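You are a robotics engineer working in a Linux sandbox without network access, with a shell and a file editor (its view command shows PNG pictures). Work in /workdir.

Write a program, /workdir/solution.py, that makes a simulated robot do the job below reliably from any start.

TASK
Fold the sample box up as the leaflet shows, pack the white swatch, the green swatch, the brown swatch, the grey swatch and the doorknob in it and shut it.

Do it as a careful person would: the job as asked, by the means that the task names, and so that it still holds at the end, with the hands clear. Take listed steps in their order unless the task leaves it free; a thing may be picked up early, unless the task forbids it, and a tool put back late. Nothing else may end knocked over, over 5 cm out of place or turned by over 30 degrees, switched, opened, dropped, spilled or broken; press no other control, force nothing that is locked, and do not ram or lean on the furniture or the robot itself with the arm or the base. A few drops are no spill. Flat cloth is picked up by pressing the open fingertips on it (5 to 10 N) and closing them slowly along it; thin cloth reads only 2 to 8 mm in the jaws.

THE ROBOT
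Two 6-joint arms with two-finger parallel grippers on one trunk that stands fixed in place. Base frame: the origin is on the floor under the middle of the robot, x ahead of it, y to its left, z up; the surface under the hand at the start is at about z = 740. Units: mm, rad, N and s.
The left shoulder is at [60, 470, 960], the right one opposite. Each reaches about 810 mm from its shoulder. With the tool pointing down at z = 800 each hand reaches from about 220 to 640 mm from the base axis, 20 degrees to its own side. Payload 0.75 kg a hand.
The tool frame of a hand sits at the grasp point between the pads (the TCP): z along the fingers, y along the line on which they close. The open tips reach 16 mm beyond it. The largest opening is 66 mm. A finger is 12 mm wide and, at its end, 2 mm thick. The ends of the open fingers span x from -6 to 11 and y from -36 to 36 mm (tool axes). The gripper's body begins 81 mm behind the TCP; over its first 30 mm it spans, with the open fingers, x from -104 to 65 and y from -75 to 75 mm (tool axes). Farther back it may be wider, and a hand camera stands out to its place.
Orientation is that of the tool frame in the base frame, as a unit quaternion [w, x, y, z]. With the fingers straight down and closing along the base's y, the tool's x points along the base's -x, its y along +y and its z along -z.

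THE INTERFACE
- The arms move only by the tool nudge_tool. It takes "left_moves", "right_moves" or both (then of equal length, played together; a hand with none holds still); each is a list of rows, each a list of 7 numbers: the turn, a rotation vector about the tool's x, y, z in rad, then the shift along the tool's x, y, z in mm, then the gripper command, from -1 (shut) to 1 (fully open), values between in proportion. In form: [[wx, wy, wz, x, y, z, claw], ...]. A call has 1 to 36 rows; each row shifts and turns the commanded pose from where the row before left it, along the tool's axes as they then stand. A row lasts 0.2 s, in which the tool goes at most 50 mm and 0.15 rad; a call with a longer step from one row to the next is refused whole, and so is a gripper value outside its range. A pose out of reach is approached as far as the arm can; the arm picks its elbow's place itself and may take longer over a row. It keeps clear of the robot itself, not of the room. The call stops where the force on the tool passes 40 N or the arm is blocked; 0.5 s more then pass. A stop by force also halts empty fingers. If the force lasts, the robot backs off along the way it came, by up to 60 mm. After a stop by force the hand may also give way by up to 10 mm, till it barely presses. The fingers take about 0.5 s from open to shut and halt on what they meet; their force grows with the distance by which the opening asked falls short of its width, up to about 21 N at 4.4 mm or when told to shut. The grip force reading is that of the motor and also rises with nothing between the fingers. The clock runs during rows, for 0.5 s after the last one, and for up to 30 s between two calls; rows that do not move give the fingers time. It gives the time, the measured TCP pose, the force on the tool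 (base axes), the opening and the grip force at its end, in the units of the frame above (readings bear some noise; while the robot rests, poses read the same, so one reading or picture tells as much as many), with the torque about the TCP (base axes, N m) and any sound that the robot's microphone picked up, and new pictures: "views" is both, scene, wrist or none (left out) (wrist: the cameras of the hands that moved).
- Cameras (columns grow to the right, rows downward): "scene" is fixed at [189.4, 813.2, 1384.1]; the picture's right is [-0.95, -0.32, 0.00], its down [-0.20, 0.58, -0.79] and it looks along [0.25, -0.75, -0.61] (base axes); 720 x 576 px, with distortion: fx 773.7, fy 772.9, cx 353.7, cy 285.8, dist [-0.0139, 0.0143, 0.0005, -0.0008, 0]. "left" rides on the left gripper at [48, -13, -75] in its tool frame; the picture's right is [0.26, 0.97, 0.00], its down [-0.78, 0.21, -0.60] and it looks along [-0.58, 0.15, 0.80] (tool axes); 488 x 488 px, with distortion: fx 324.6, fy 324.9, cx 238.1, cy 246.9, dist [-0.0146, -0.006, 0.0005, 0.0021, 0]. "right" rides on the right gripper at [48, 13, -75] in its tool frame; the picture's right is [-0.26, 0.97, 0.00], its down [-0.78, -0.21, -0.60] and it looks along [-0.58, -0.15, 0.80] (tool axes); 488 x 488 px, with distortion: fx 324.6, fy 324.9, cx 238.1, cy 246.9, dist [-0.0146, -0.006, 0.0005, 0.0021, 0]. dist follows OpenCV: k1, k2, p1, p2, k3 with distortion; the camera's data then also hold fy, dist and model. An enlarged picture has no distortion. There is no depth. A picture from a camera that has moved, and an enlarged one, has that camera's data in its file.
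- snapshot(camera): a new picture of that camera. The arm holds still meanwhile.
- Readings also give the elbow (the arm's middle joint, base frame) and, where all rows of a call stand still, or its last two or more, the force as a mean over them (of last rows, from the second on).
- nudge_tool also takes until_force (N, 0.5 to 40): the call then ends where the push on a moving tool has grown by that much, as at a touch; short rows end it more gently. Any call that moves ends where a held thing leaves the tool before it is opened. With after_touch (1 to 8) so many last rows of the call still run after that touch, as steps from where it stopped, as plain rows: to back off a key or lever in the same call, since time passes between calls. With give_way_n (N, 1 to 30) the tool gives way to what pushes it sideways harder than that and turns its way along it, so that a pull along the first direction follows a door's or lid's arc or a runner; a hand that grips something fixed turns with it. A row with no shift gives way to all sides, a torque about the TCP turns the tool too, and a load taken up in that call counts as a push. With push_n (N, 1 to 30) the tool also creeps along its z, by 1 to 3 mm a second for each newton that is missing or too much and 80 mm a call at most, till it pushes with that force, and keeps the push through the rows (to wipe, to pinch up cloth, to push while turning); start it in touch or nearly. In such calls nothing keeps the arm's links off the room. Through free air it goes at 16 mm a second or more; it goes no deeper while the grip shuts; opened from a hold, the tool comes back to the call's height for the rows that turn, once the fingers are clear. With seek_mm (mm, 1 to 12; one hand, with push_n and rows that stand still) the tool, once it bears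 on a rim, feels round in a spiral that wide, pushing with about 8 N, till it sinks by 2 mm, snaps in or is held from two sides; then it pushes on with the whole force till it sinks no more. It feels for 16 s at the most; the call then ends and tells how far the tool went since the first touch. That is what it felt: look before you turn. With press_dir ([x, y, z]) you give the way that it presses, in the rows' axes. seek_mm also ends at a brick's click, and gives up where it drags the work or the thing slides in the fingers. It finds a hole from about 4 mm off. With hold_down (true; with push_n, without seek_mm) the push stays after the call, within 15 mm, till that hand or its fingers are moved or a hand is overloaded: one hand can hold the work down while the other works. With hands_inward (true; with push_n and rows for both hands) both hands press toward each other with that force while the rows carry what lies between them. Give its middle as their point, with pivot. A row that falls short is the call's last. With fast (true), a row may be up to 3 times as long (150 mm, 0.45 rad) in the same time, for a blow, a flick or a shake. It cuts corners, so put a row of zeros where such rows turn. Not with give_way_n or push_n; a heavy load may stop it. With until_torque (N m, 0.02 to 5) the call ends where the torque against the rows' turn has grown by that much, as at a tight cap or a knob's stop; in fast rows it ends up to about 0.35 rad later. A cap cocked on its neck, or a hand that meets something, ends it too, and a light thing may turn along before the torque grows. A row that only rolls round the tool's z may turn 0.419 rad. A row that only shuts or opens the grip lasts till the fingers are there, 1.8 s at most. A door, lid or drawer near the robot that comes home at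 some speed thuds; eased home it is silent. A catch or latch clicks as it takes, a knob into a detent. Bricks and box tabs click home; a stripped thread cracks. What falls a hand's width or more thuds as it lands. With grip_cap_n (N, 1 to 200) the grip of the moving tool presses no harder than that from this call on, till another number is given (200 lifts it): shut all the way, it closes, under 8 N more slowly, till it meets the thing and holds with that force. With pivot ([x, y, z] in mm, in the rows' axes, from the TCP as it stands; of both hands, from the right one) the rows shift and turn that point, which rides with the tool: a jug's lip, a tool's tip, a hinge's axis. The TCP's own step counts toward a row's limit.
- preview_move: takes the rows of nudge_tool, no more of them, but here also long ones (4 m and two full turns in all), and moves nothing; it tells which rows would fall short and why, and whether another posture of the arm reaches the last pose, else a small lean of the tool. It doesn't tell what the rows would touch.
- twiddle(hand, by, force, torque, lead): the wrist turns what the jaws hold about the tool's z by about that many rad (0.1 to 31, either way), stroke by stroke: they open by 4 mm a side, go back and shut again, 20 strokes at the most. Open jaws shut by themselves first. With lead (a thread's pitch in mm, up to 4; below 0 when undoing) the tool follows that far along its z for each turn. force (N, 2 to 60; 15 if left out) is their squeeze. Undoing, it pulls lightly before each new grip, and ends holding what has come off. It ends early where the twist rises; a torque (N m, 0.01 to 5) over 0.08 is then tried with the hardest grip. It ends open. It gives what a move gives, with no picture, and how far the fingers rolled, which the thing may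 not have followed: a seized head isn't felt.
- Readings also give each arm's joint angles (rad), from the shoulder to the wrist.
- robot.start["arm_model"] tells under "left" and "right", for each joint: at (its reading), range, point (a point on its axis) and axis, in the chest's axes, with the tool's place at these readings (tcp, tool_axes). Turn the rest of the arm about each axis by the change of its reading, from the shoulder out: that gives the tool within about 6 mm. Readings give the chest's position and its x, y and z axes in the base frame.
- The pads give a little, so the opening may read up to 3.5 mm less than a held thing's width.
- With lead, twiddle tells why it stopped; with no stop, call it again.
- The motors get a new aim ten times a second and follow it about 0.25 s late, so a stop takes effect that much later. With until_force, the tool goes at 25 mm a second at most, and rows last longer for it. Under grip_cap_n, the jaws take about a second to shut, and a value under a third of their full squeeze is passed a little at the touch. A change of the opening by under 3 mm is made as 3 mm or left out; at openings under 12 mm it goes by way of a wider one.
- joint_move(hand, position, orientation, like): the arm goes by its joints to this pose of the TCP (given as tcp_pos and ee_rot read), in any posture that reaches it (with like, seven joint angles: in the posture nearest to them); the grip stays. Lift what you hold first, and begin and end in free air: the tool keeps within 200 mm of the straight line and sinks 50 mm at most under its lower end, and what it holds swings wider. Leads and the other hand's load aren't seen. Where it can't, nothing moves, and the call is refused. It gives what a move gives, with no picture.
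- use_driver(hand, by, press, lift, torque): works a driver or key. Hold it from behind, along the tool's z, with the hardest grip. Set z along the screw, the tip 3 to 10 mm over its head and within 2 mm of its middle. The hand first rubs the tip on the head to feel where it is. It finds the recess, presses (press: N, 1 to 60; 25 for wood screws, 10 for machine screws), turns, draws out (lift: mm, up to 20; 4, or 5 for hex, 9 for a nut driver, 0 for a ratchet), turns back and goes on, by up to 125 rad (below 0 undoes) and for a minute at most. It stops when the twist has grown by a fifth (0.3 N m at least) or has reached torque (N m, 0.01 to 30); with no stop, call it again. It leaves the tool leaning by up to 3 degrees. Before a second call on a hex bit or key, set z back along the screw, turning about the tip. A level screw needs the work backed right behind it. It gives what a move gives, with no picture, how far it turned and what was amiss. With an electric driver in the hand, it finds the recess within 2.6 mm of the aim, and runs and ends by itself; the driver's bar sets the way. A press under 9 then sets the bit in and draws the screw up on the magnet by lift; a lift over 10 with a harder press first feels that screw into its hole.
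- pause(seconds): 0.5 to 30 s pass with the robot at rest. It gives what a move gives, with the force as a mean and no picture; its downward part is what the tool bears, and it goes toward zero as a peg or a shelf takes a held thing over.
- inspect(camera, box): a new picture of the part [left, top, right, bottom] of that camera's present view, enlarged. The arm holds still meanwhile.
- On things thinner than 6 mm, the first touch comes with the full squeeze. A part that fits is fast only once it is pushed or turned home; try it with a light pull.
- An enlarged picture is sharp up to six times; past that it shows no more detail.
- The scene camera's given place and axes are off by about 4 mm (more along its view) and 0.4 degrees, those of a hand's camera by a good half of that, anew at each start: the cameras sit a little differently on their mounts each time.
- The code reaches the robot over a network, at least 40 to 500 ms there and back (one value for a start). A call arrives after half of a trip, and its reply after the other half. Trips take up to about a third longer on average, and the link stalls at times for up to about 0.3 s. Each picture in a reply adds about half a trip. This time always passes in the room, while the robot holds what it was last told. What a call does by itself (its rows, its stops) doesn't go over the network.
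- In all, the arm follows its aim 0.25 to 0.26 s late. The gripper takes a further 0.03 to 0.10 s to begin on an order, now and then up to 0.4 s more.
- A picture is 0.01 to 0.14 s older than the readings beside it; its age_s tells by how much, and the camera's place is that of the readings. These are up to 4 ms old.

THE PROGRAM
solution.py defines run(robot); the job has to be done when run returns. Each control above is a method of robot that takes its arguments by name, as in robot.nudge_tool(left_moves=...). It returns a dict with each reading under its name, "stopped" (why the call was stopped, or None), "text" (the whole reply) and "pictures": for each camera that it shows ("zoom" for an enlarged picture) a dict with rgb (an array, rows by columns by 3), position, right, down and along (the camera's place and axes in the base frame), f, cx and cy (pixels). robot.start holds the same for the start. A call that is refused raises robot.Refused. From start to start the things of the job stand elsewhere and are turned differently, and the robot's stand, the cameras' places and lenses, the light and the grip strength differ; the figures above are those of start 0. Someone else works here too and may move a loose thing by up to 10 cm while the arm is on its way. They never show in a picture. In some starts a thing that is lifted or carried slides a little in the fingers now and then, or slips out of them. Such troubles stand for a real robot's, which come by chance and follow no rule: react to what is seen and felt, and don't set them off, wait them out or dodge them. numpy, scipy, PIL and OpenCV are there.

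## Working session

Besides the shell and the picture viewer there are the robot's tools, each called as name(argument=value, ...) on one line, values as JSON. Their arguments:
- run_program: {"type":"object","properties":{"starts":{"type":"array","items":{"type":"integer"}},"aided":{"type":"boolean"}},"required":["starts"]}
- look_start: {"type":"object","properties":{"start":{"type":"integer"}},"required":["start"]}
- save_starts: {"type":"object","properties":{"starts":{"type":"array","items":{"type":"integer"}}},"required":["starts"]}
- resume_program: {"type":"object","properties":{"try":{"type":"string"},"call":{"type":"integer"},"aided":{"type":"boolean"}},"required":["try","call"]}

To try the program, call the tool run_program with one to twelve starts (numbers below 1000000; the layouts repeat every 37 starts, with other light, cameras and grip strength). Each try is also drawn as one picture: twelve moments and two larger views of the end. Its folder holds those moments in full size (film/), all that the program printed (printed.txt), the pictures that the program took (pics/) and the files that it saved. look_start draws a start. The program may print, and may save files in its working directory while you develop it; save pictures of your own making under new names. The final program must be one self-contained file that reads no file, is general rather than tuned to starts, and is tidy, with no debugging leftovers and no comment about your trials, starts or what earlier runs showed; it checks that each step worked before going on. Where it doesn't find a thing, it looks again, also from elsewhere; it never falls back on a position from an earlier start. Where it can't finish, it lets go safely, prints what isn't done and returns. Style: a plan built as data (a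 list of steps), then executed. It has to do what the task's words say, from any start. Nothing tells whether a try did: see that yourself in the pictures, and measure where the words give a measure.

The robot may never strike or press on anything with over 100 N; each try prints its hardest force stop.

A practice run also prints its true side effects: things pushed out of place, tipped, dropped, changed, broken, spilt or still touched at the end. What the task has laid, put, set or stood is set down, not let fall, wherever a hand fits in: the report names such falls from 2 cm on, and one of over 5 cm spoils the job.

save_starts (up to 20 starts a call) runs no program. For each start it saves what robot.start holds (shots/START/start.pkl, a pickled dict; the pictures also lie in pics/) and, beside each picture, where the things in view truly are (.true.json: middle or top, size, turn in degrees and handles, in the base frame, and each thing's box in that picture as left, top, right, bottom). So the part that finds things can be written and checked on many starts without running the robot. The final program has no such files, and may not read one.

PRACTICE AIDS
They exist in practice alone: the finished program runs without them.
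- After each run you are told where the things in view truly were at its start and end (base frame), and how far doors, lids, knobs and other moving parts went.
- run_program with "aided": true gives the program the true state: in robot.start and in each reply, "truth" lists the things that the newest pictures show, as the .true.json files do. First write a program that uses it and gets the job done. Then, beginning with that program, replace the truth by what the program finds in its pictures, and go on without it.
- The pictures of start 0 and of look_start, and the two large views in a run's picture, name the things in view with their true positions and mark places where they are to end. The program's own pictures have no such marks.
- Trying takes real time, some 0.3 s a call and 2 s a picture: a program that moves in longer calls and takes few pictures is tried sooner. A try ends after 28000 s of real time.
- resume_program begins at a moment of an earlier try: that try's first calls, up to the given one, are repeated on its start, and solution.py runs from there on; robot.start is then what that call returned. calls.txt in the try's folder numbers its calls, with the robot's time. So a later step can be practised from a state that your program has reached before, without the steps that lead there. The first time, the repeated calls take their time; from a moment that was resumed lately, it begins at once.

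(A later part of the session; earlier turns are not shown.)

```bash
cd /workdir && cat src/a_geometry.py src/b_box.py src/c_arm.py
```

```text
"""Folds the sample box, packs the four swatches and the doorknob in it and shuts it.

The job is the list PLAN at the end of this file. Every step looks at the box before it acts and
checks its result; a step that fails lets go, finds the box again and is repeated.

Box frame: origin under the middle of the floor, u away from the robot, v towards the front wall.
Lengths are in mm, forces in N, fold angles and leans in degrees, joint angles in rad.
"""
import itertools
from collections import namedtuple
from dataclasses import dataclass, replace

import cv2
import numpy as np
from scipy.spatial.transform import Rotation

DEG = np.pi / 180
TABLE = 740.0
DOWN = np.array([0.0, 0.0, -1.0])
HANDS = ('left', 'right')
OTHER = {'left': 'right', 'right': 'left'}


class Trouble(Exception):
    """A step did not work out."""


# ---------------------------------------------------------------------------- geometry

def rot_x(angle):
    c, s = np.cos(angle), np.sin(angle)
    return np.array([[1.0, 0, 0], [0, c, -s], [0, s, c]])


def rot_y(angle):
    c, s = np.cos(angle), np.sin(angle)
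    return np.array([[c, 0, s], [0, 1.0, 0], [-s, 0, c]])


def rot_z(angle):
    c, s = np.cos(angle), np.sin(angle)
    return np.array([[c, -s, 0], [s, c, 0], [0, 0, 1.0]])


def rot(vector):
    return cv2.Rodrigues(np.asarray(vector, float))[0]


def rotvec(matrix):
    return Rotation.from_matrix(matrix).as_rotvec()


def norm(vector):
    return np.linalg.norm(vector, axis=-1)


def unit(vector):
    return np.asarray(vector, float) / norm(vector)


def wrap(angle, period=2 * np.pi):
    return (angle + period / 2) % period - period / 2


def pose(axes=np.eye(3), at=(0, 0, 0)):
    frame = np.eye(4)
    frame[:3, :3], frame[:3, 3] = axes, at
    return frame


def inverse(frame):
    return pose(frame[:3, :3].T, -frame[:3, :3].T @ frame[:3, 3])


def place(frame, points):
    return np.asarray(points, float) @ frame[:3, :3].T + frame[:3, 3]


def from_twist(twist):
    return pose(rot(twist[:3]), twist[3:6])


def twist(start, end):
    """The turn and the shift from one frame to another, in the first one's axes."""
    step = inverse(start) @ end
    return np.r_[rotvec(step[:3, :3]), step[:3, 3]]


def between(start, end, part):
    return start @ from_twist(twist(start, end) * part)


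def moved(frame, shift):
    return pose(frame[:3, :3], frame[:3, 3] + shift)


def raised(frame, height):
    return moved(frame, [0, 0, height])


def backed(frame, distance):
    return moved(frame, -distance * frame[:3, 2])


def aim(z, x):
    """Axes with this z, and with their x as near to the given one as can be."""
    z = unit(z)
    x = unit(x - z * np.dot(x, z))
    return np.column_stack([x, np.cross(z, x), z])


def on_table(spot):
    """The frame of something that lies at (x, y, yaw)."""
    return pose(rot_z(spot[2]), [spot[0], spot[1], TABLE])


# ---------------------------------------------------------------------------- the box

CARD = 3.0
Panel = namedtuple('Panel', 'parent outward crease outline')


def blank_panels():
    """The blank's panels: what each hangs on, where its crease runs, and its outline when flat."""
    def both_sides(half):
        return np.vstack([half, np.array(half[::-1]) * [-1, 1]])

    tabs = [(42, 199.6), (44, 202.7), (74, 202.7), (76, 199.6)]
    panels = {
        'floor': Panel(None, None, 0, both_sides([(106.5, 91.5), (106.5, -91.5)])),
        'front': Panel('floor', (0, 1), 91.5, both_sides([(107.5, 142.7), (107.5, 91.5)])),
        'top': Panel('front', (0, 1), 142.7, both_sides([(103.8, 149.5), (103.8, 142.7)])),
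        'inner': Panel('top', (0, 1), 149.5, both_sides(tabs + [(100.8, 199.6), (103.5, 149.5)])),
        'back': Panel('floor', (0, -1), 91.5, both_sides([(107.5, -91.5), (107.5, -142.6)])),
        'lid': Panel('back', (0, -1), 142.6, both_sides([(102, -142.6), (102, -315.3)])),
        'tuck': Panel('lid', (0, -1), 315.3, both_sides([(96, -315.3), (85, -358)])),
    }
    side = np.array([(106.5, 88.2), (157.5, 88.2), (157.5, -88.2), (106.5, -88.2)])
    front_ear = np.array([(109.7, 88.2), (109.7, 149.3), (145.6, 149.3), (155.5, 129.5), (155.5, 88.2)])
    back_ear = np.array([(109.7, -88.2), (109.7, -147), (146, -147), (155.5, -127), (155.5, -88.2)])
    wing = np.array([(102, -147), (110, -149.5), (122.7, -158.3), (135.3, -176.2), (144.5, -195),
                     (144.5, -293), (102, -308)])
    for name, sign in (('near', -1), ('far', 1)):
        panels[f'{name} side'] = Panel('floor', (sign, 0), 106.5, side * [sign, 1])
        panels[f'{name} front ear'] = Panel(f'{name} side', (0, 1), 88.2, front_ear * [sign, 1])
        panels[f'{name} back ear'] = Panel(f'{name} side', (0, -1), 88.2, back_ear * [sign, 1])
        panels[f'{name} wing'] = Panel('lid', (sign, 0), 102, wing * [sign, 1])
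    return panels


def hinge_frame(panel):
    """x runs along the crease, y out along the flat flap, z off its inner face."""
    y = np.array([*panel.outward, 0.0])
    axes = np.column_stack([np.cross(y, [0, 0, 1]), y, [0, 0, 1]])
    return pose(axes, y * panel.crease + [0, 0, CARD / 2])


def inside(outline, point):
    return cv2.pointPolygonTest(outline.astype('f4'), tuple(map(float, point)), True)


def face_points(outline, spacing=14):
    """A grid of points that covers a panel."""
    axes = [np.linspace(lo + 1, hi - 1, int((hi - lo) / spacing) + 2)
            for lo, hi in zip(outline.min(0), outline.max(0))]
    return np.array([(*p, CARD / 2) for p in itertools.product(*axes) if inside(outline, p) > -2])


def edge_points(name, spacing=6):
    """Rows of (u, v, direction u, direction v, tolerance) along a panel's edges."""
    outline, rows = PANELS[name].outline, []
    for start, end in zip(outline, np.roll(outline, -1, 0)):
        length, along = norm(end - start), unit(end - start)
        count = int((length - 4) / spacing)
        for k in range(count):
            point = start + along * (2 + (k + 0.5) * (length - 4) / count)
            creased = any(inside(p.outline, point) > -0.5 for n, p in PANELS.items() if n != name)
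            rows.append([*point, *along, 1.2 if creased else 0.4])
    return np.array(rows)


def hangs_on(name, flap):
    return name is not None and (name == flap or hangs_on(PANELS[name].parent, flap))


PANELS = blank_panels()
HINGES = {name: hinge_frame(panel) for name, panel in PANELS.items() if panel.parent}
FACES = {name: face_points(panel.outline) for name, panel in PANELS.items()}
EDGES = {name: edge_points(name) for name in PANELS}
LINEAGE = np.array([[hangs_on(name, flap) for flap in HINGES] for name in PANELS])


@dataclass
class Box:
    """The box at a spot (x, y, yaw), with the angle of each fold."""
    spot: np.ndarray
    folds: dict

    @property
    def frame(self):
        return on_table(self.spot)

    def folded(self, folds):
        return Box(self.spot, {**self.folds, **folds})

    def crease(self, name):
        """The frame of a flap's crease, with y along the flap as it would lie unfolded."""
        return self.panel(PANELS[name].parent) @ HINGES[name]

    def flap(self, name):
        """The frame of a flap's crease, with y along the flap as it stands."""
        return self.crease(name) @ pose(rot_x(self.folds.get(name, 0) * DEG))

    def panel(self, name):
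        """The frame that takes a panel's points on the flat blank to where they are now."""
        return self.frame if name == 'floor' else self.flap(name) @ inverse(HINGES[name])

    def points(self, skip=()):
        return np.vstack([place(self.panel(n), face) for n, face in FACES.items() if n not in skip])


# ---------------------------------------------------------------------------- the arms

SHOULDER = {'left': np.array([60.0, 470, 960]), 'right': np.array([60.0, -470, 960])}
JOINT_SIGN = {'left': np.array([-1, 1, 1, -1, 1, -1.0]), 'right': np.ones(6)}
JOINT_MIN = np.array([-3.054, -1.815, 0.035, -3.054, -1.8326, -3.054])
JOINT_MAX = np.array([3.054, 1.2217, 3.1067, 3.054, 2.199, 3.054])
JOINT_STIFFNESS = np.array([110e3, 280e3, 300e3, 80e3, 80e3, 20e3])
UPPER_ARM, FOREARM, HAND_LENGTH, ELBOW_BEND = 305.86, 300.0, 199.74, 0.196
TIP = 15.5
OPEN = 66.0


def chain(hand, q):
    """The tool's frame, and a point and the axis of each joint."""
    base = rot_z(q[0])
    shoulder = SHOULDER[hand]
    elbow = shoulder + base @ rot_y(q[1] + ELBOW_BEND)[:, 2] * UPPER_ARM
    fore = base @ rot_y(q[1] + q[2])
    wrist = elbow + fore[:, 2] * FOREARM
    rolled = fore @ rot_z(q[3])
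    axes = rolled @ rot_y(q[4]) @ rot_z(q[5])
    return (pose(axes, wrist + axes[:, 2] * HAND_LENGTH),
            np.array([shoulder, shoulder, elbow, wrist, wrist, wrist]),
            np.array([base[:, 2], base[:, 1], base[:, 1], fore[:, 2], rolled[:, 1], axes[:, 2]]))


def forward(hand, q):
    return chain(hand, q)[0]


def jacobian(hand, q):
    tool, points, axes = chain(hand, q)
    return np.vstack([np.cross(axes, tool[:3, 3] - points).T, axes.T])


def solve_joints(hand, tool):
    """The joint angles, elbow up and wrist bent down, that give a tool frame; None if out of reach."""
    wrist = tool[:3, 3] - tool[:3, 2] * HAND_LENGTH - SHOULDER[hand]
    span = norm(wrist)
    if span > UPPER_ARM + FOREARM - 0.5:
        return None
    heading, slope = np.arctan2(wrist[1], wrist[0]), np.arctan2(norm(wrist[:2]), wrist[2])
    upper = slope - np.arccos((UPPER_ARM ** 2 + span ** 2 - FOREARM ** 2) / (2 * UPPER_ARM * span))
    fore = slope + np.arccos((FOREARM ** 2 + span ** 2 - UPPER_ARM ** 2) / (2 * FOREARM * span))
    rest = (rot_z(heading) @ rot_y(fore)).T @ tool[:3, :3]
    return np.array([heading, upper - ELBOW_BEND, fore - upper + ELBOW_BEND,
                     np.arctan2(rest[1, 2], rest[0, 2]), np.arccos(np.clip(rest[2, 2], -1, 1)),
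                     np.arctan2(rest[2, 1], -rest[2, 0])])


def droop(hand, q):
    """How far each joint hangs under the arm's weight, and the friction that this load adds."""
    tool, points, axes = chain(hand, q)
    upper, fore = unit(points[2] - points[1]), unit(points[3] - points[2])
    upper_x, fore_x = np.cross(axes[1], upper), np.cross(axes[4], fore)
    x, z = tool[:3, 0], tool[:3, 2]
    levers = np.array([
        0 * z, -1.155 * upper - 0.294 * upper_x - 0.413 * fore - 0.076 * fore_x - 0.2 * z - 0.037 * x,
        -0.255 * fore + 0.216 * fore_x - 0.071 * z + 0.196 * x, -0.424 * z + 0.06 * x,
        -0.084 * z - 0.039 * x, -0.257 * x])
    friction = 1.188 * (np.cross(0.5 * upper + 0.3 * fore, axes[1])[2] - 0.6)
    return np.cross(levers, axes)[:, 2] * DEG, np.array([0, friction, 0, 0, 0, 0]) * DEG


def read_tool(reply, hand):
    w, x, y, z = reply[f'{hand}_ee_rot']
    return pose(Rotation.from_quat([x, y, z, w]).as_matrix(), reply[f'{hand}_tcp_pos'])


def read_joints(reply, hand):
    """The joint readings, refined by the more finely read tool pose."""
    q = np.delete(np.array(reply[f'{hand}_joint angles']), 2) * JOINT_SIGN[hand]
    read, model = read_tool(reply, hand), forward(hand, q)
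    miss = np.r_[read[:3, 3] - model[:3, 3], rotvec(read[:3, :3] @ model[:3, :3].T)]
    weight = np.array([0.015] * 3 + [1] * 3)
    system = np.vstack([jacobian(hand, q) * weight[:, None], np.eye(6)])
    return q + np.linalg.lstsq(system, np.r_[miss * weight, np.zeros(6)], rcond=None)[0]


def camera_frame(picture):
    return pose(np.column_stack([picture[k] for k in ('right', 'down', 'along')]), picture['position'])


@dataclass
class Way:
    """A waypoint: the tool's true frame, the opening, and the force that the hand leans with.

    A frame or an opening of None stays as it is. It takes steps of at most `step`, `rows` at least.
    """
    tool: np.ndarray = None
    width: float = None
    force: np.ndarray = (0, 0, 0)
    step: float = None
    rows: int = 1


class Arm:
    """One soft arm: turns true tool frames into rows, allowing for its errors, droop and friction.

    `error` holds the joints' offsets and gains, the shift of the base, and the turn and shift of
    the camera on its mount. Pictures refine it; `learn` refines the friction from the readings.
    """
    SPREAD = np.r_[np.array([2, 1.2, 1.2, 4, 2, 4]) * DEG, [0.004] * 6, [1.0] * 3,
                   [0.2 * DEG] * 3, [1.3, 1.3, 2.0]]
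    BIAS_SPREAD = np.array([0.09, 0.09, 0.14, 0.18, 0.16, 0.2]) * DEG
    PIVOT = np.array([380, 0, 850.0])

    def __init__(self, hand, reply, error):
        self.hand, self.error = hand, error
        self.middle = np.array([0.9 * JOINT_SIGN[hand][0], 0.4, 1.6, 0, 1.1, 0])
        self.mount = inverse(read_tool(reply, hand)) @ camera_frame(reply['pictures'][hand])
        self.q = read_joints(reply, hand)
        self.target, self.leaning, self.sent = self.q.copy(), self.q.copy(), self.q.copy()
        self.command = forward(hand, self.q + droop(hand, self.q)[0])
        self.width, self.force = OPEN, np.zeros(3)
        self.play = np.array([0.29, 0.79, 0.46, 0.14, 0.11, 0.31]) * DEG
        self.lead, self.bias = np.zeros(6), np.zeros(6)
        play_spread = np.array([0.05, 0.08, 0.06, 0.04, 0.03, 0.06]) * DEG
        self.doubt = np.diag(np.r_[[3.0] * 3, [0.4 * DEG] * 3, play_spread, self.BIAS_SPREAD] ** 2)

    def tool(self, q=None, error=None):
        """The true tool frame at these joint readings."""
        q, error = self.q if q is None else q, self.error if error is None else error
        return moved(forward(self.hand, q + error[:6] + error[6:12] * (q - self.middle)), error[12:15])

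    def camera(self, q, error):
        return self.tool(q, error) @ self.mount @ from_twist(error[15:])

    def goal(self):
        return self.tool(self.target)

    def joints(self, tool):
        """The joint readings at which the tool truly has this frame; None if there are none."""
        q = solve_joints(self.hand, moved(tool, -self.error[12:15]))
        if q is None:
            return None
        q = (q - self.error[:6] + self.error[6:12] * self.middle) / (1 + self.error[6:12])
        return q if (q > JOINT_MIN + 0.01).all() and (q < JOINT_MAX - 0.01).all() else None

    def schedule(self, ways, step):
        """One (joints, opening, force) for each row on the way through the waypoints."""
        plan, last, q = [], Way(self.goal(), self.width, self.force), self.target
        for way in ways:
            way = replace(way, tool=last.tool if way.tool is None else way.tool,
                          width=last.width if way.width is None else way.width,
                          force=np.array(way.force, float))
            span, size = twist(last.tool, way.tool), way.step or step
            count = max(way.rows, norm(span[3:]) / size, norm(span[:3]) / min(0.115, size / 100))
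            for part in np.linspace(0, 1, int(np.ceil(count)) + 1)[1:]:
                before, q = q, self.joints(last.tool @ from_twist(span * part))
                if q is None or np.abs(q - before).max() > 1.2:
                    raise Trouble(f'the {self.hand} arm cannot follow its path')
                plan.append((q, last.width + (way.width - last.width) * part,
                             last.force + (way.force - last.force) * part))
            last = way
        return plan

    def rows_to(self, q, width, force):
        """Rows that aim past the joints' droop and friction, and lean on the tips with the force."""
        self.target, self.width, self.force = q, width, force
        wrench = np.r_[force, np.cross(forward(self.hand, q)[:3, 2] * TIP, force)]
        q = q + jacobian(self.hand, q).T @ wrench / JOINT_STIFFNESS
        self.lead = np.clip(self.lead + (q - self.leaning) / (0.04 * DEG), -1, 1)
        self.leaning = q
        sag, friction = droop(self.hand, q)
        share = np.interp(norm(force), [5, 18], [1, 0.5])
        self.sent = q + sag + (self.play + friction) * self.lead * share + self.bias
        start, self.command = self.command, forward(self.hand, self.sent)
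        span = twist(start, self.command)
        count = int(max(norm(span[:3]) / 0.145, norm(span[3:]) / 48)) + 1
        stages = [start @ from_twist(span * part) for part in np.linspace(0, 1, count + 1)]
        claw = float(np.clip(2 * width / OPEN - 1, -1, 1))
        return [[*map(float, twist(a, b)), claw] for a, b in zip(stages, stages[1:])]

    def set_off(self):
        """Joints that rest short of their aim have to be led that way."""
        short = self.leaning - self.q
        self.lead = np.clip(self.lead + short * (np.abs(short) > 0.1 * DEG) / (0.04 * DEG), -1, 1)

    def stopped(self, commanded):
        """A stop has put the commanded pose where the arm was."""
        self.command, self.leaning, self.lead = forward(self.hand, commanded), self.q.copy(), np.zeros(6)
        self.doubt[:6, :6] += np.diag([4.0] * 3 + [0.6 * DEG] * 3) ** 2

    def learn(self, before, free):
        """Kalman step on the command's offset, the joints' play and a local bias, after a move."""
        keep = np.exp(-norm(self.q - before) / 0.7)
        fade = np.r_[np.ones(12), [keep] * 6]
        drift = np.r_[np.array([0.3] * 3 + [0.04 * DEG] * 3) ** 2 * (1 - keep), np.zeros(6),
                      self.BIAS_SPREAD ** 2 * (1 - keep ** 2)]
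        self.bias = self.bias * keep
        self.doubt = self.doubt * np.outer(fade, fade) + np.diag(drift)
        slid = (np.abs(self.lead) > 0.99) & ((self.q - before) * self.lead > 0.25 * DEG)
        if not free or not slid.any():
            return
        sag, friction = droop(self.hand, self.q)
        offset, weight = np.eye(6), np.array([1, 1, 1, 200, 200, 200])[:, None]
        offset[:3, 3:] = np.cross(np.eye(3), self.command[:3, 3] - self.PIVOT).T
        by_offset = -np.linalg.pinv(jacobian(self.hand, self.q) * weight, 1e-2) @ (offset * weight)
        model = np.c_[by_offset, np.diag(self.lead), np.eye(6)][slid]
        miss = (self.sent - self.q - sag - (self.play + friction) * self.lead - self.bias)[slid]
        noise = np.eye(slid.sum()) * (0.08 * DEG) ** 2
        gain = self.doubt @ model.T @ np.linalg.inv(model @ self.doubt @ model.T + noise)
        change = gain @ miss
        self.doubt = self.doubt - gain @ model @ self.doubt
        turn = rot(change[3:6])
        self.command = pose(turn, self.PIVOT + change[:3] - turn @ self.PIVOT) @ self.command
        self.play, self.bias = self.play + change[6:12], self.bias + change[12:]
```

```bash
cd /workdir && cat src/d_sight.py t6.py build.py
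```

```text
# ---------------------------------------------------------------------------- seeing the box

class Shot:
    """A picture without its distortion, with the joint readings of the arm that took it."""

    def __init__(self, name, picture, q=None):
        self.name, self.q, self.given = name, q, camera_frame(picture)
        self.focal = np.array([picture['f'], picture.get('fy', picture['f'])])
        self.centre = np.array([picture['cx'], picture['cy']])
        lens = np.vstack([np.c_[np.diag(self.focal), self.centre], [0, 0, 1]])
        rgb = np.asarray(picture['rgb'])
        maps = cv2.initUndistortRectifyMap(lens, np.array(picture.get('dist', [0.0] * 5), float), None,
                                           lens, rgb.shape[1::-1], cv2.CV_32FC1)
        self.rgb = cv2.remap(rgb.astype('f4'), *maps, cv2.INTER_LINEAR, borderMode=cv2.BORDER_REPLICATE)
        soft = cv2.GaussianBlur(self.rgb, (0, 0), 0.8)
        self.redness = (soft[..., 0] - soft[..., 1]) / (soft.sum(-1) + 20)

    def pixels(self, seen):
        """Where points, given in the camera's frame, lie in the picture."""
        return seen[..., :2] / np.maximum(seen[..., 2:], 1) * self.focal + self.centre


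def sample(image, pixels, outside=np.nan):
    rows = pixels.reshape(len(pixels), -1, 2).astype('f4')
    values = cv2.remap(image, rows, None, cv2.INTER_LINEAR, borderValue=[outside] * 3)
    return values.reshape(pixels.shape[:-1] + image.shape[2:])


def clip_near(polygon, depth=15):
    """The part of a polygon that lies in front of the camera."""
    kept = []
    for a, b in zip(polygon, np.roll(polygon, -1, 0)):
        if a[2] >= depth:
            kept.append(a)
        if (a[2] - depth) * (b[2] - depth) < 0:
            kept.append(a + (b - a) * (depth - a[2]) / (b[2] - a[2]))
    return np.array(kept)


def outline_of(box, shot, camera):
    """The box's mask in a picture, and points on its outline with their outward normals there."""
    mask, parts = np.zeros(shot.redness.shape, 'u1'), []
    for index, (name, panel) in enumerate(PANELS.items()):
        frame = inverse(camera) @ box.panel(name)
        for height in (0, CARD):
            face = place(frame, np.c_[panel.outline, np.full(len(panel.outline), height)])
            face = face if face[:, 2].min() > 15 else clip_near(face)
            if len(face):
                cv2.fillPoly(mask, [np.round(shot.pixels(face) * 8).astype('i4')], 1, shift=3)
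        edges = EDGES[name]
        parts.append(np.c_[edges[:, :2] @ frame[:3, :2].T + frame[:3, 3], edges[:, 2:4] @ frame[:3, :2].T,
                           np.tile([*frame[:3, 2] * CARD, index], (len(edges), 1)), edges[:, 4]])
    rows = np.vstack(parts)
    rows = rows[rows[:, 2] > 30]
    along = shot.pixels(rows[:, :3] + rows[:, 3:6]) - shot.pixels(rows[:, :3])
    normal = along[:, ::-1] * [-1, 1] / (norm(along)[:, None] + 1e-9)
    rows, normal = np.vstack([rows, rows]), np.vstack([normal, -normal])
    inner, outer = rows[:, :3], rows[:, :3] + rows[:, 6:9]
    farther = ((shot.pixels(outer) - shot.pixels(inner)) * normal).sum(1) > 0
    points = np.where(farther[:, None], outer, inner)
    beyond = shot.pixels(points)[:, None] + normal[:, None] * np.array([2, 4, 6.5])[:, None]
    bare = (sample(mask.astype('f4'), beyond) < 0.3).all(1)
    bare &= np.tile(norm(along) * inner[:len(along), 2] > 0.15 * shot.focal[0], 2)
    return mask > 0, points[bare], normal[bare], rows[bare, 9].astype(int), rows[bare, 10]


def find_edges(cardness, pixels, normal, reach):
    """How far along each normal the card gives way to the table; NaN where it does not."""
    steps = np.arange(-np.ceil(reach.max()) - 6, np.ceil(reach.max()) + 6.01, 0.5)
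    values = sample(cardness, pixels[:, None] + normal[:, None] * steps[:, None])

    def at(offset):
        return values[:, 12 + offset:len(steps) - 12 + offset]

    steps = steps[12:-12]
    drop = np.nan_to_num(at(-2) - at(2))
    fits = (at(-5) + at(-8) + at(-11) > 1.1) & (at(5) + at(8) + at(11) < -1.1)
    score = drop * (fits & (np.abs(steps) <= reach[:, None]))
    best = np.argmax(score * (1 - 0.4 * np.abs(steps) / reach[:, None]), 1)
    near = np.clip(best[:, None] + np.arange(-3, 4), 0, len(steps) - 1)
    weight = np.take_along_axis(drop, near, 1)
    weight = np.maximum(weight - 0.5 * weight.max(1, keepdims=True), 0) + 1e-9
    found = score[np.arange(len(best)), best] > 0.35
    return np.where(found, (steps[near] * weight).sum(1) / weight.sum(1), np.nan)


def edge_slopes(box, shot, camera, points, normal, owners):
    """How each outline point moves along its normal with the camera, the box's spot and each fold."""
    lens = normal * shot.focal / points[:, 2:]
    slope = np.c_[lens, -(lens * points[:, :2]).sum(1) / points[:, 2]]
    pull, where = slope @ camera[:3, :3].T, place(camera, points)
    creases = np.array([box.crease(name) for name in HINGES])
    swing = np.cross(where[:, None] - creases[:, :3, 3], pull[:, None])
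    return np.c_[np.cross(slope, points), -slope, pull[:, :2],
                 np.cross(where - box.frame[:3, 3], pull)[:, 2],
                 (swing * creases[:, :3, 0]).sum(2) * LINEAGE[owners] * DEG]


Fit = namedtuple('Fit', 'change doubt cover matched agreement mask')


class Belief:
    """A Gaussian estimate of the arms' and the scene camera's errors, the box's spot and its folds.

    Each picture refines all of them together, from the outline of the card against the table.
    """
    SLOT = {'left': slice(0, 21), 'right': slice(21, 42), 'scene': slice(42, 48)}
    SPOT = slice(48, 51)
    FOLD = {name: 51 + k for k, name in enumerate(HINGES)}
    SPREAD = np.r_[Arm.SPREAD, Arm.SPREAD, [0.4 * DEG] * 3, 4, 4, 7, 60, 60, 20 * DEG, [0.2] * len(HINGES)]
    SHAKE = np.r_[[0.07 * DEG] * 3, [0.35] * 3, np.zeros(3 + len(HINGES))]

    def __init__(self, reply):
        self.mean = np.zeros(len(self.SPREAD))
        self.mean[self.SPOT] = 420, 50, 0
        self.doubt = np.diag(self.SPREAD ** 2)
        self.arms = {hand: Arm(hand, reply, self.mean[self.SLOT[hand]]) for hand in HANDS}
        self.grey = dict.fromkeys(self.SLOT, 0.0)

    def box(self, change=None):
        state = self.mean[self.SPOT.start:] + (0 if change is None else change)
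        return Box(state[:3], dict(zip(HINGES, state[3:])))

    def camera(self, shot, change=0):
        error = self.mean[self.SLOT[shot.name]] + change
        if shot.name == 'scene':
            return shot.given @ from_twist(error)
        return self.arms[shot.name].camera(shot.q, error)

    def cardness(self, shot):
        """1 for card, -1 for table and 0 for what is grey."""
        return (shot.redness - self.grey[shot.name]) / 0.037

    def expect(self, name, angle, spread):
        index = self.FOLD[name]
        self.mean[index], self.doubt[index], self.doubt[:, index] = angle, 0, 0
        self.doubt[index, index] = spread ** 2

    def loosen(self, shift, turn):
        """The box may have slid this much, and the raised flaps have moved a little."""
        bent = np.abs(self.mean[self.SPOT.stop:]) > 3
        self.doubt += np.diag(np.r_[np.zeros(self.SPOT.start), shift, shift, turn * DEG, bent * 1.2] ** 2)

    def search(self, shot, shift, turn):
        """The change of the box's spot, within these bounds, with which it covers the most card."""
        box, to_camera = self.box(), inverse(self.camera(shot))
        points = place(inverse(box.frame), box.points())[::2]
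        votes = cv2.GaussianBlur(np.clip(self.cardness(shot), -1, 1), (0, 0), 2)
        best = np.zeros(3)
        for step, turn_step in ((14, 5 * DEG), (4, 1.5 * DEG)):
            line = np.arange(-np.ceil(shift / step), np.ceil(shift / step) + 1) * step
            shifts = best[:2] + np.array(list(itertools.product(line, line)))
            count, trials = np.ceil(turn * DEG / turn_step), []
            for yaw in best[2] + np.arange(-count, count + 1) * turn_step:
                seen = place(to_camera @ on_table(box.spot + [0, 0, yaw]), points)
                seen = seen + (shifts @ to_camera[:3, :2].T)[:, None]
                depth = np.maximum(seen[..., 2], 60)
                score = (sample(votes, shot.pixels(seen), 0) / depth ** 2).sum(1)
                trials.append((score.max(), *shifts[score.argmax()], yaw))
            best, shift, turn = np.array(max(trials)[1:]), step, turn_step / DEG
        return best

    def sensitivity(self, shot):
        """How the state moves what a picture depends on: its camera, the box's spot and the folds."""
        slot, camera = self.SLOT[shot.name], self.camera(shot)
        matrix = np.eye(len(self.mean))[self.SPOT.start - 6:]
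        matrix[:6] = 0
        matrix[:6, slot] = np.transpose([twist(camera, self.camera(shot, 1e-5 * nudge)) / 1e-5
                                         for nudge in np.eye(slot.stop - slot.start)])
        return matrix

    def fit(self, shot, prior, change):
        """Gauss-Newton fit of the box's outline to a picture, from a first guess of the change."""
        cardness, inverse_prior, doubt = self.cardness(shot), np.linalg.inv(prior), prior
        for widest in (40, 30, 22, 15, 10, 7, 5, 4, 3):
            camera, box = self.camera(shot) @ from_twist(change), self.box(change[6:])
            mask, points, normal, owners, tolerance = outline_of(box, shot, camera)
            if len(points) < 8:
                return Fit(change, prior, -np.inf, 0, 0, mask)
            slopes = edge_slopes(box, shot, camera, points, normal, owners)
            noise = np.hypot(0.7, tolerance * shot.focal[0] / points[:, 2])
            reach = np.clip(3 * np.sqrt(((slopes @ prior) * slopes).sum(1)), 3, widest) + noise
            miss = find_edges(cardness, shot.pixels(points), normal, reach)
            found, miss, step = np.isfinite(miss), np.nan_to_num(miss), np.zeros(len(change))
            for _ in range(4):
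                scale = np.maximum(reach / 4, noise)
                weight = found / (1 + ((miss - slopes @ step) / scale) ** 2) / (1.5 * scale) ** 2
                doubt = np.linalg.inv(slopes.T @ (slopes * weight[:, None]) + inverse_prior)
                step = doubt @ (slopes.T @ (weight * miss) - inverse_prior @ change)
            change = change + step
        matched = found & (np.abs(miss - slopes @ step) < 2 * noise)
        across = shot.pixels(points)[:, None] + normal[:, None] * (noise[:, None, None] + 3) * [[-1], [1]]
        sides = sample(cardness, across)
        wrong = ~matched & ((sides < -0.5).all(1) | (sides > 0.5).all(1))
        cover = np.clip(cardness[mask], -1, 1).sum() - 60 * change @ inverse_prior @ change
        return Fit(change, doubt, cover, matched.sum(), matched.sum() / (matched.sum() + wrong.sum() + 1), mask)

    def see(self, shot, guesses=(), search=None):
        """Takes in a picture if the box's outline fits it, and tells whether it did.

        `guesses` are other sets of fold angles to start from; `search` is a (shift, turn) within
        which the box is looked for first.
        """
        matrix = self.sensitivity(shot)
        prior = matrix @ self.doubt @ matrix.T + np.diag(self.SHAKE ** 2)
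        spot, folds = self.search(shot, *search) if search else np.zeros(3), self.box().folds
        starts = [np.r_[np.zeros(6), spot, [guess.get(name, now) - now for name, now in folds.items()]]
                  for guess in ({}, *guesses)]
        fit = max((self.fit(shot, prior, start) for start in starts), key=lambda fit: fit.cover)
        if fit.matched < 18 or fit.agreement < 0.8:
            return False
        gain = self.doubt @ matrix.T @ np.linalg.inv(prior)
        self.mean += gain @ fit.change
        self.doubt -= gain @ (prior - fit.doubt) @ gain.T
        self.doubt = (self.doubt + self.doubt.T) / 2
        self.learn_colours(shot, fit.mask)
        return True

    def learn_colours(self, shot, mask):
        cardness = self.cardness(shot)
        around = cv2.dilate(mask.astype('u1'), np.ones((41, 41))) > mask
        card, table = shot.redness[mask & (cardness > 0.3)], shot.redness[around & (cardness < -0.3)]
        if min(len(card), len(table)) > 3000:
            middle = (np.median(card) + np.median(table)) / 2
            self.grey[shot.name] += 0.5 * (middle - self.grey[shot.name])

from sol import *
import json,pickle,glob,time
np.set_printoptions(precision=1,suppress=True,linewidth=200)
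for s in range(40):
    st=pickle.load(open(f'shots/{s}/start.pkl','rb')); tr={}
    for f in glob.glob(f'shots/{s}/pics/*.true.json'):
        j=json.load(open(f)); j=j if isinstance(j,list) else j.get('things',j)
        for t in j: tr[t['name']]=t
    b=tr['sample box']; true=np.array([*b['centre'][:2],b['yaw']%360-180])
    B=Belief(st); o=[]; t0=time.time(); f0=B.fit
    def fit(*a):
        f=f0(*a); o.append('n%d a%.2f'%(f.matched,f.agreement)); return f
    B.fit=fit
    ok=B.see(Shot('scene',st['pictures']['scene']),search=(160,50)); o.append(str(B.box().spot*[1,1,1/DEG]-true))
    for h in HANDS: ok=B.see(Shot(h,st['pictures'][h],B.arms[h].q),search=(50,12)); o.append(str(ok)[0])
    print(s,' '.join(o),B.box().spot*[1,1,1/DEG]-true,'%.1fs'%(time.time()-t0))
import glob
open('/workdir/sol.py','w').write(''.join(open(f).read() for f in sorted(glob.glob('/workdir/src/*.py'))).rstrip()+'\n')
```

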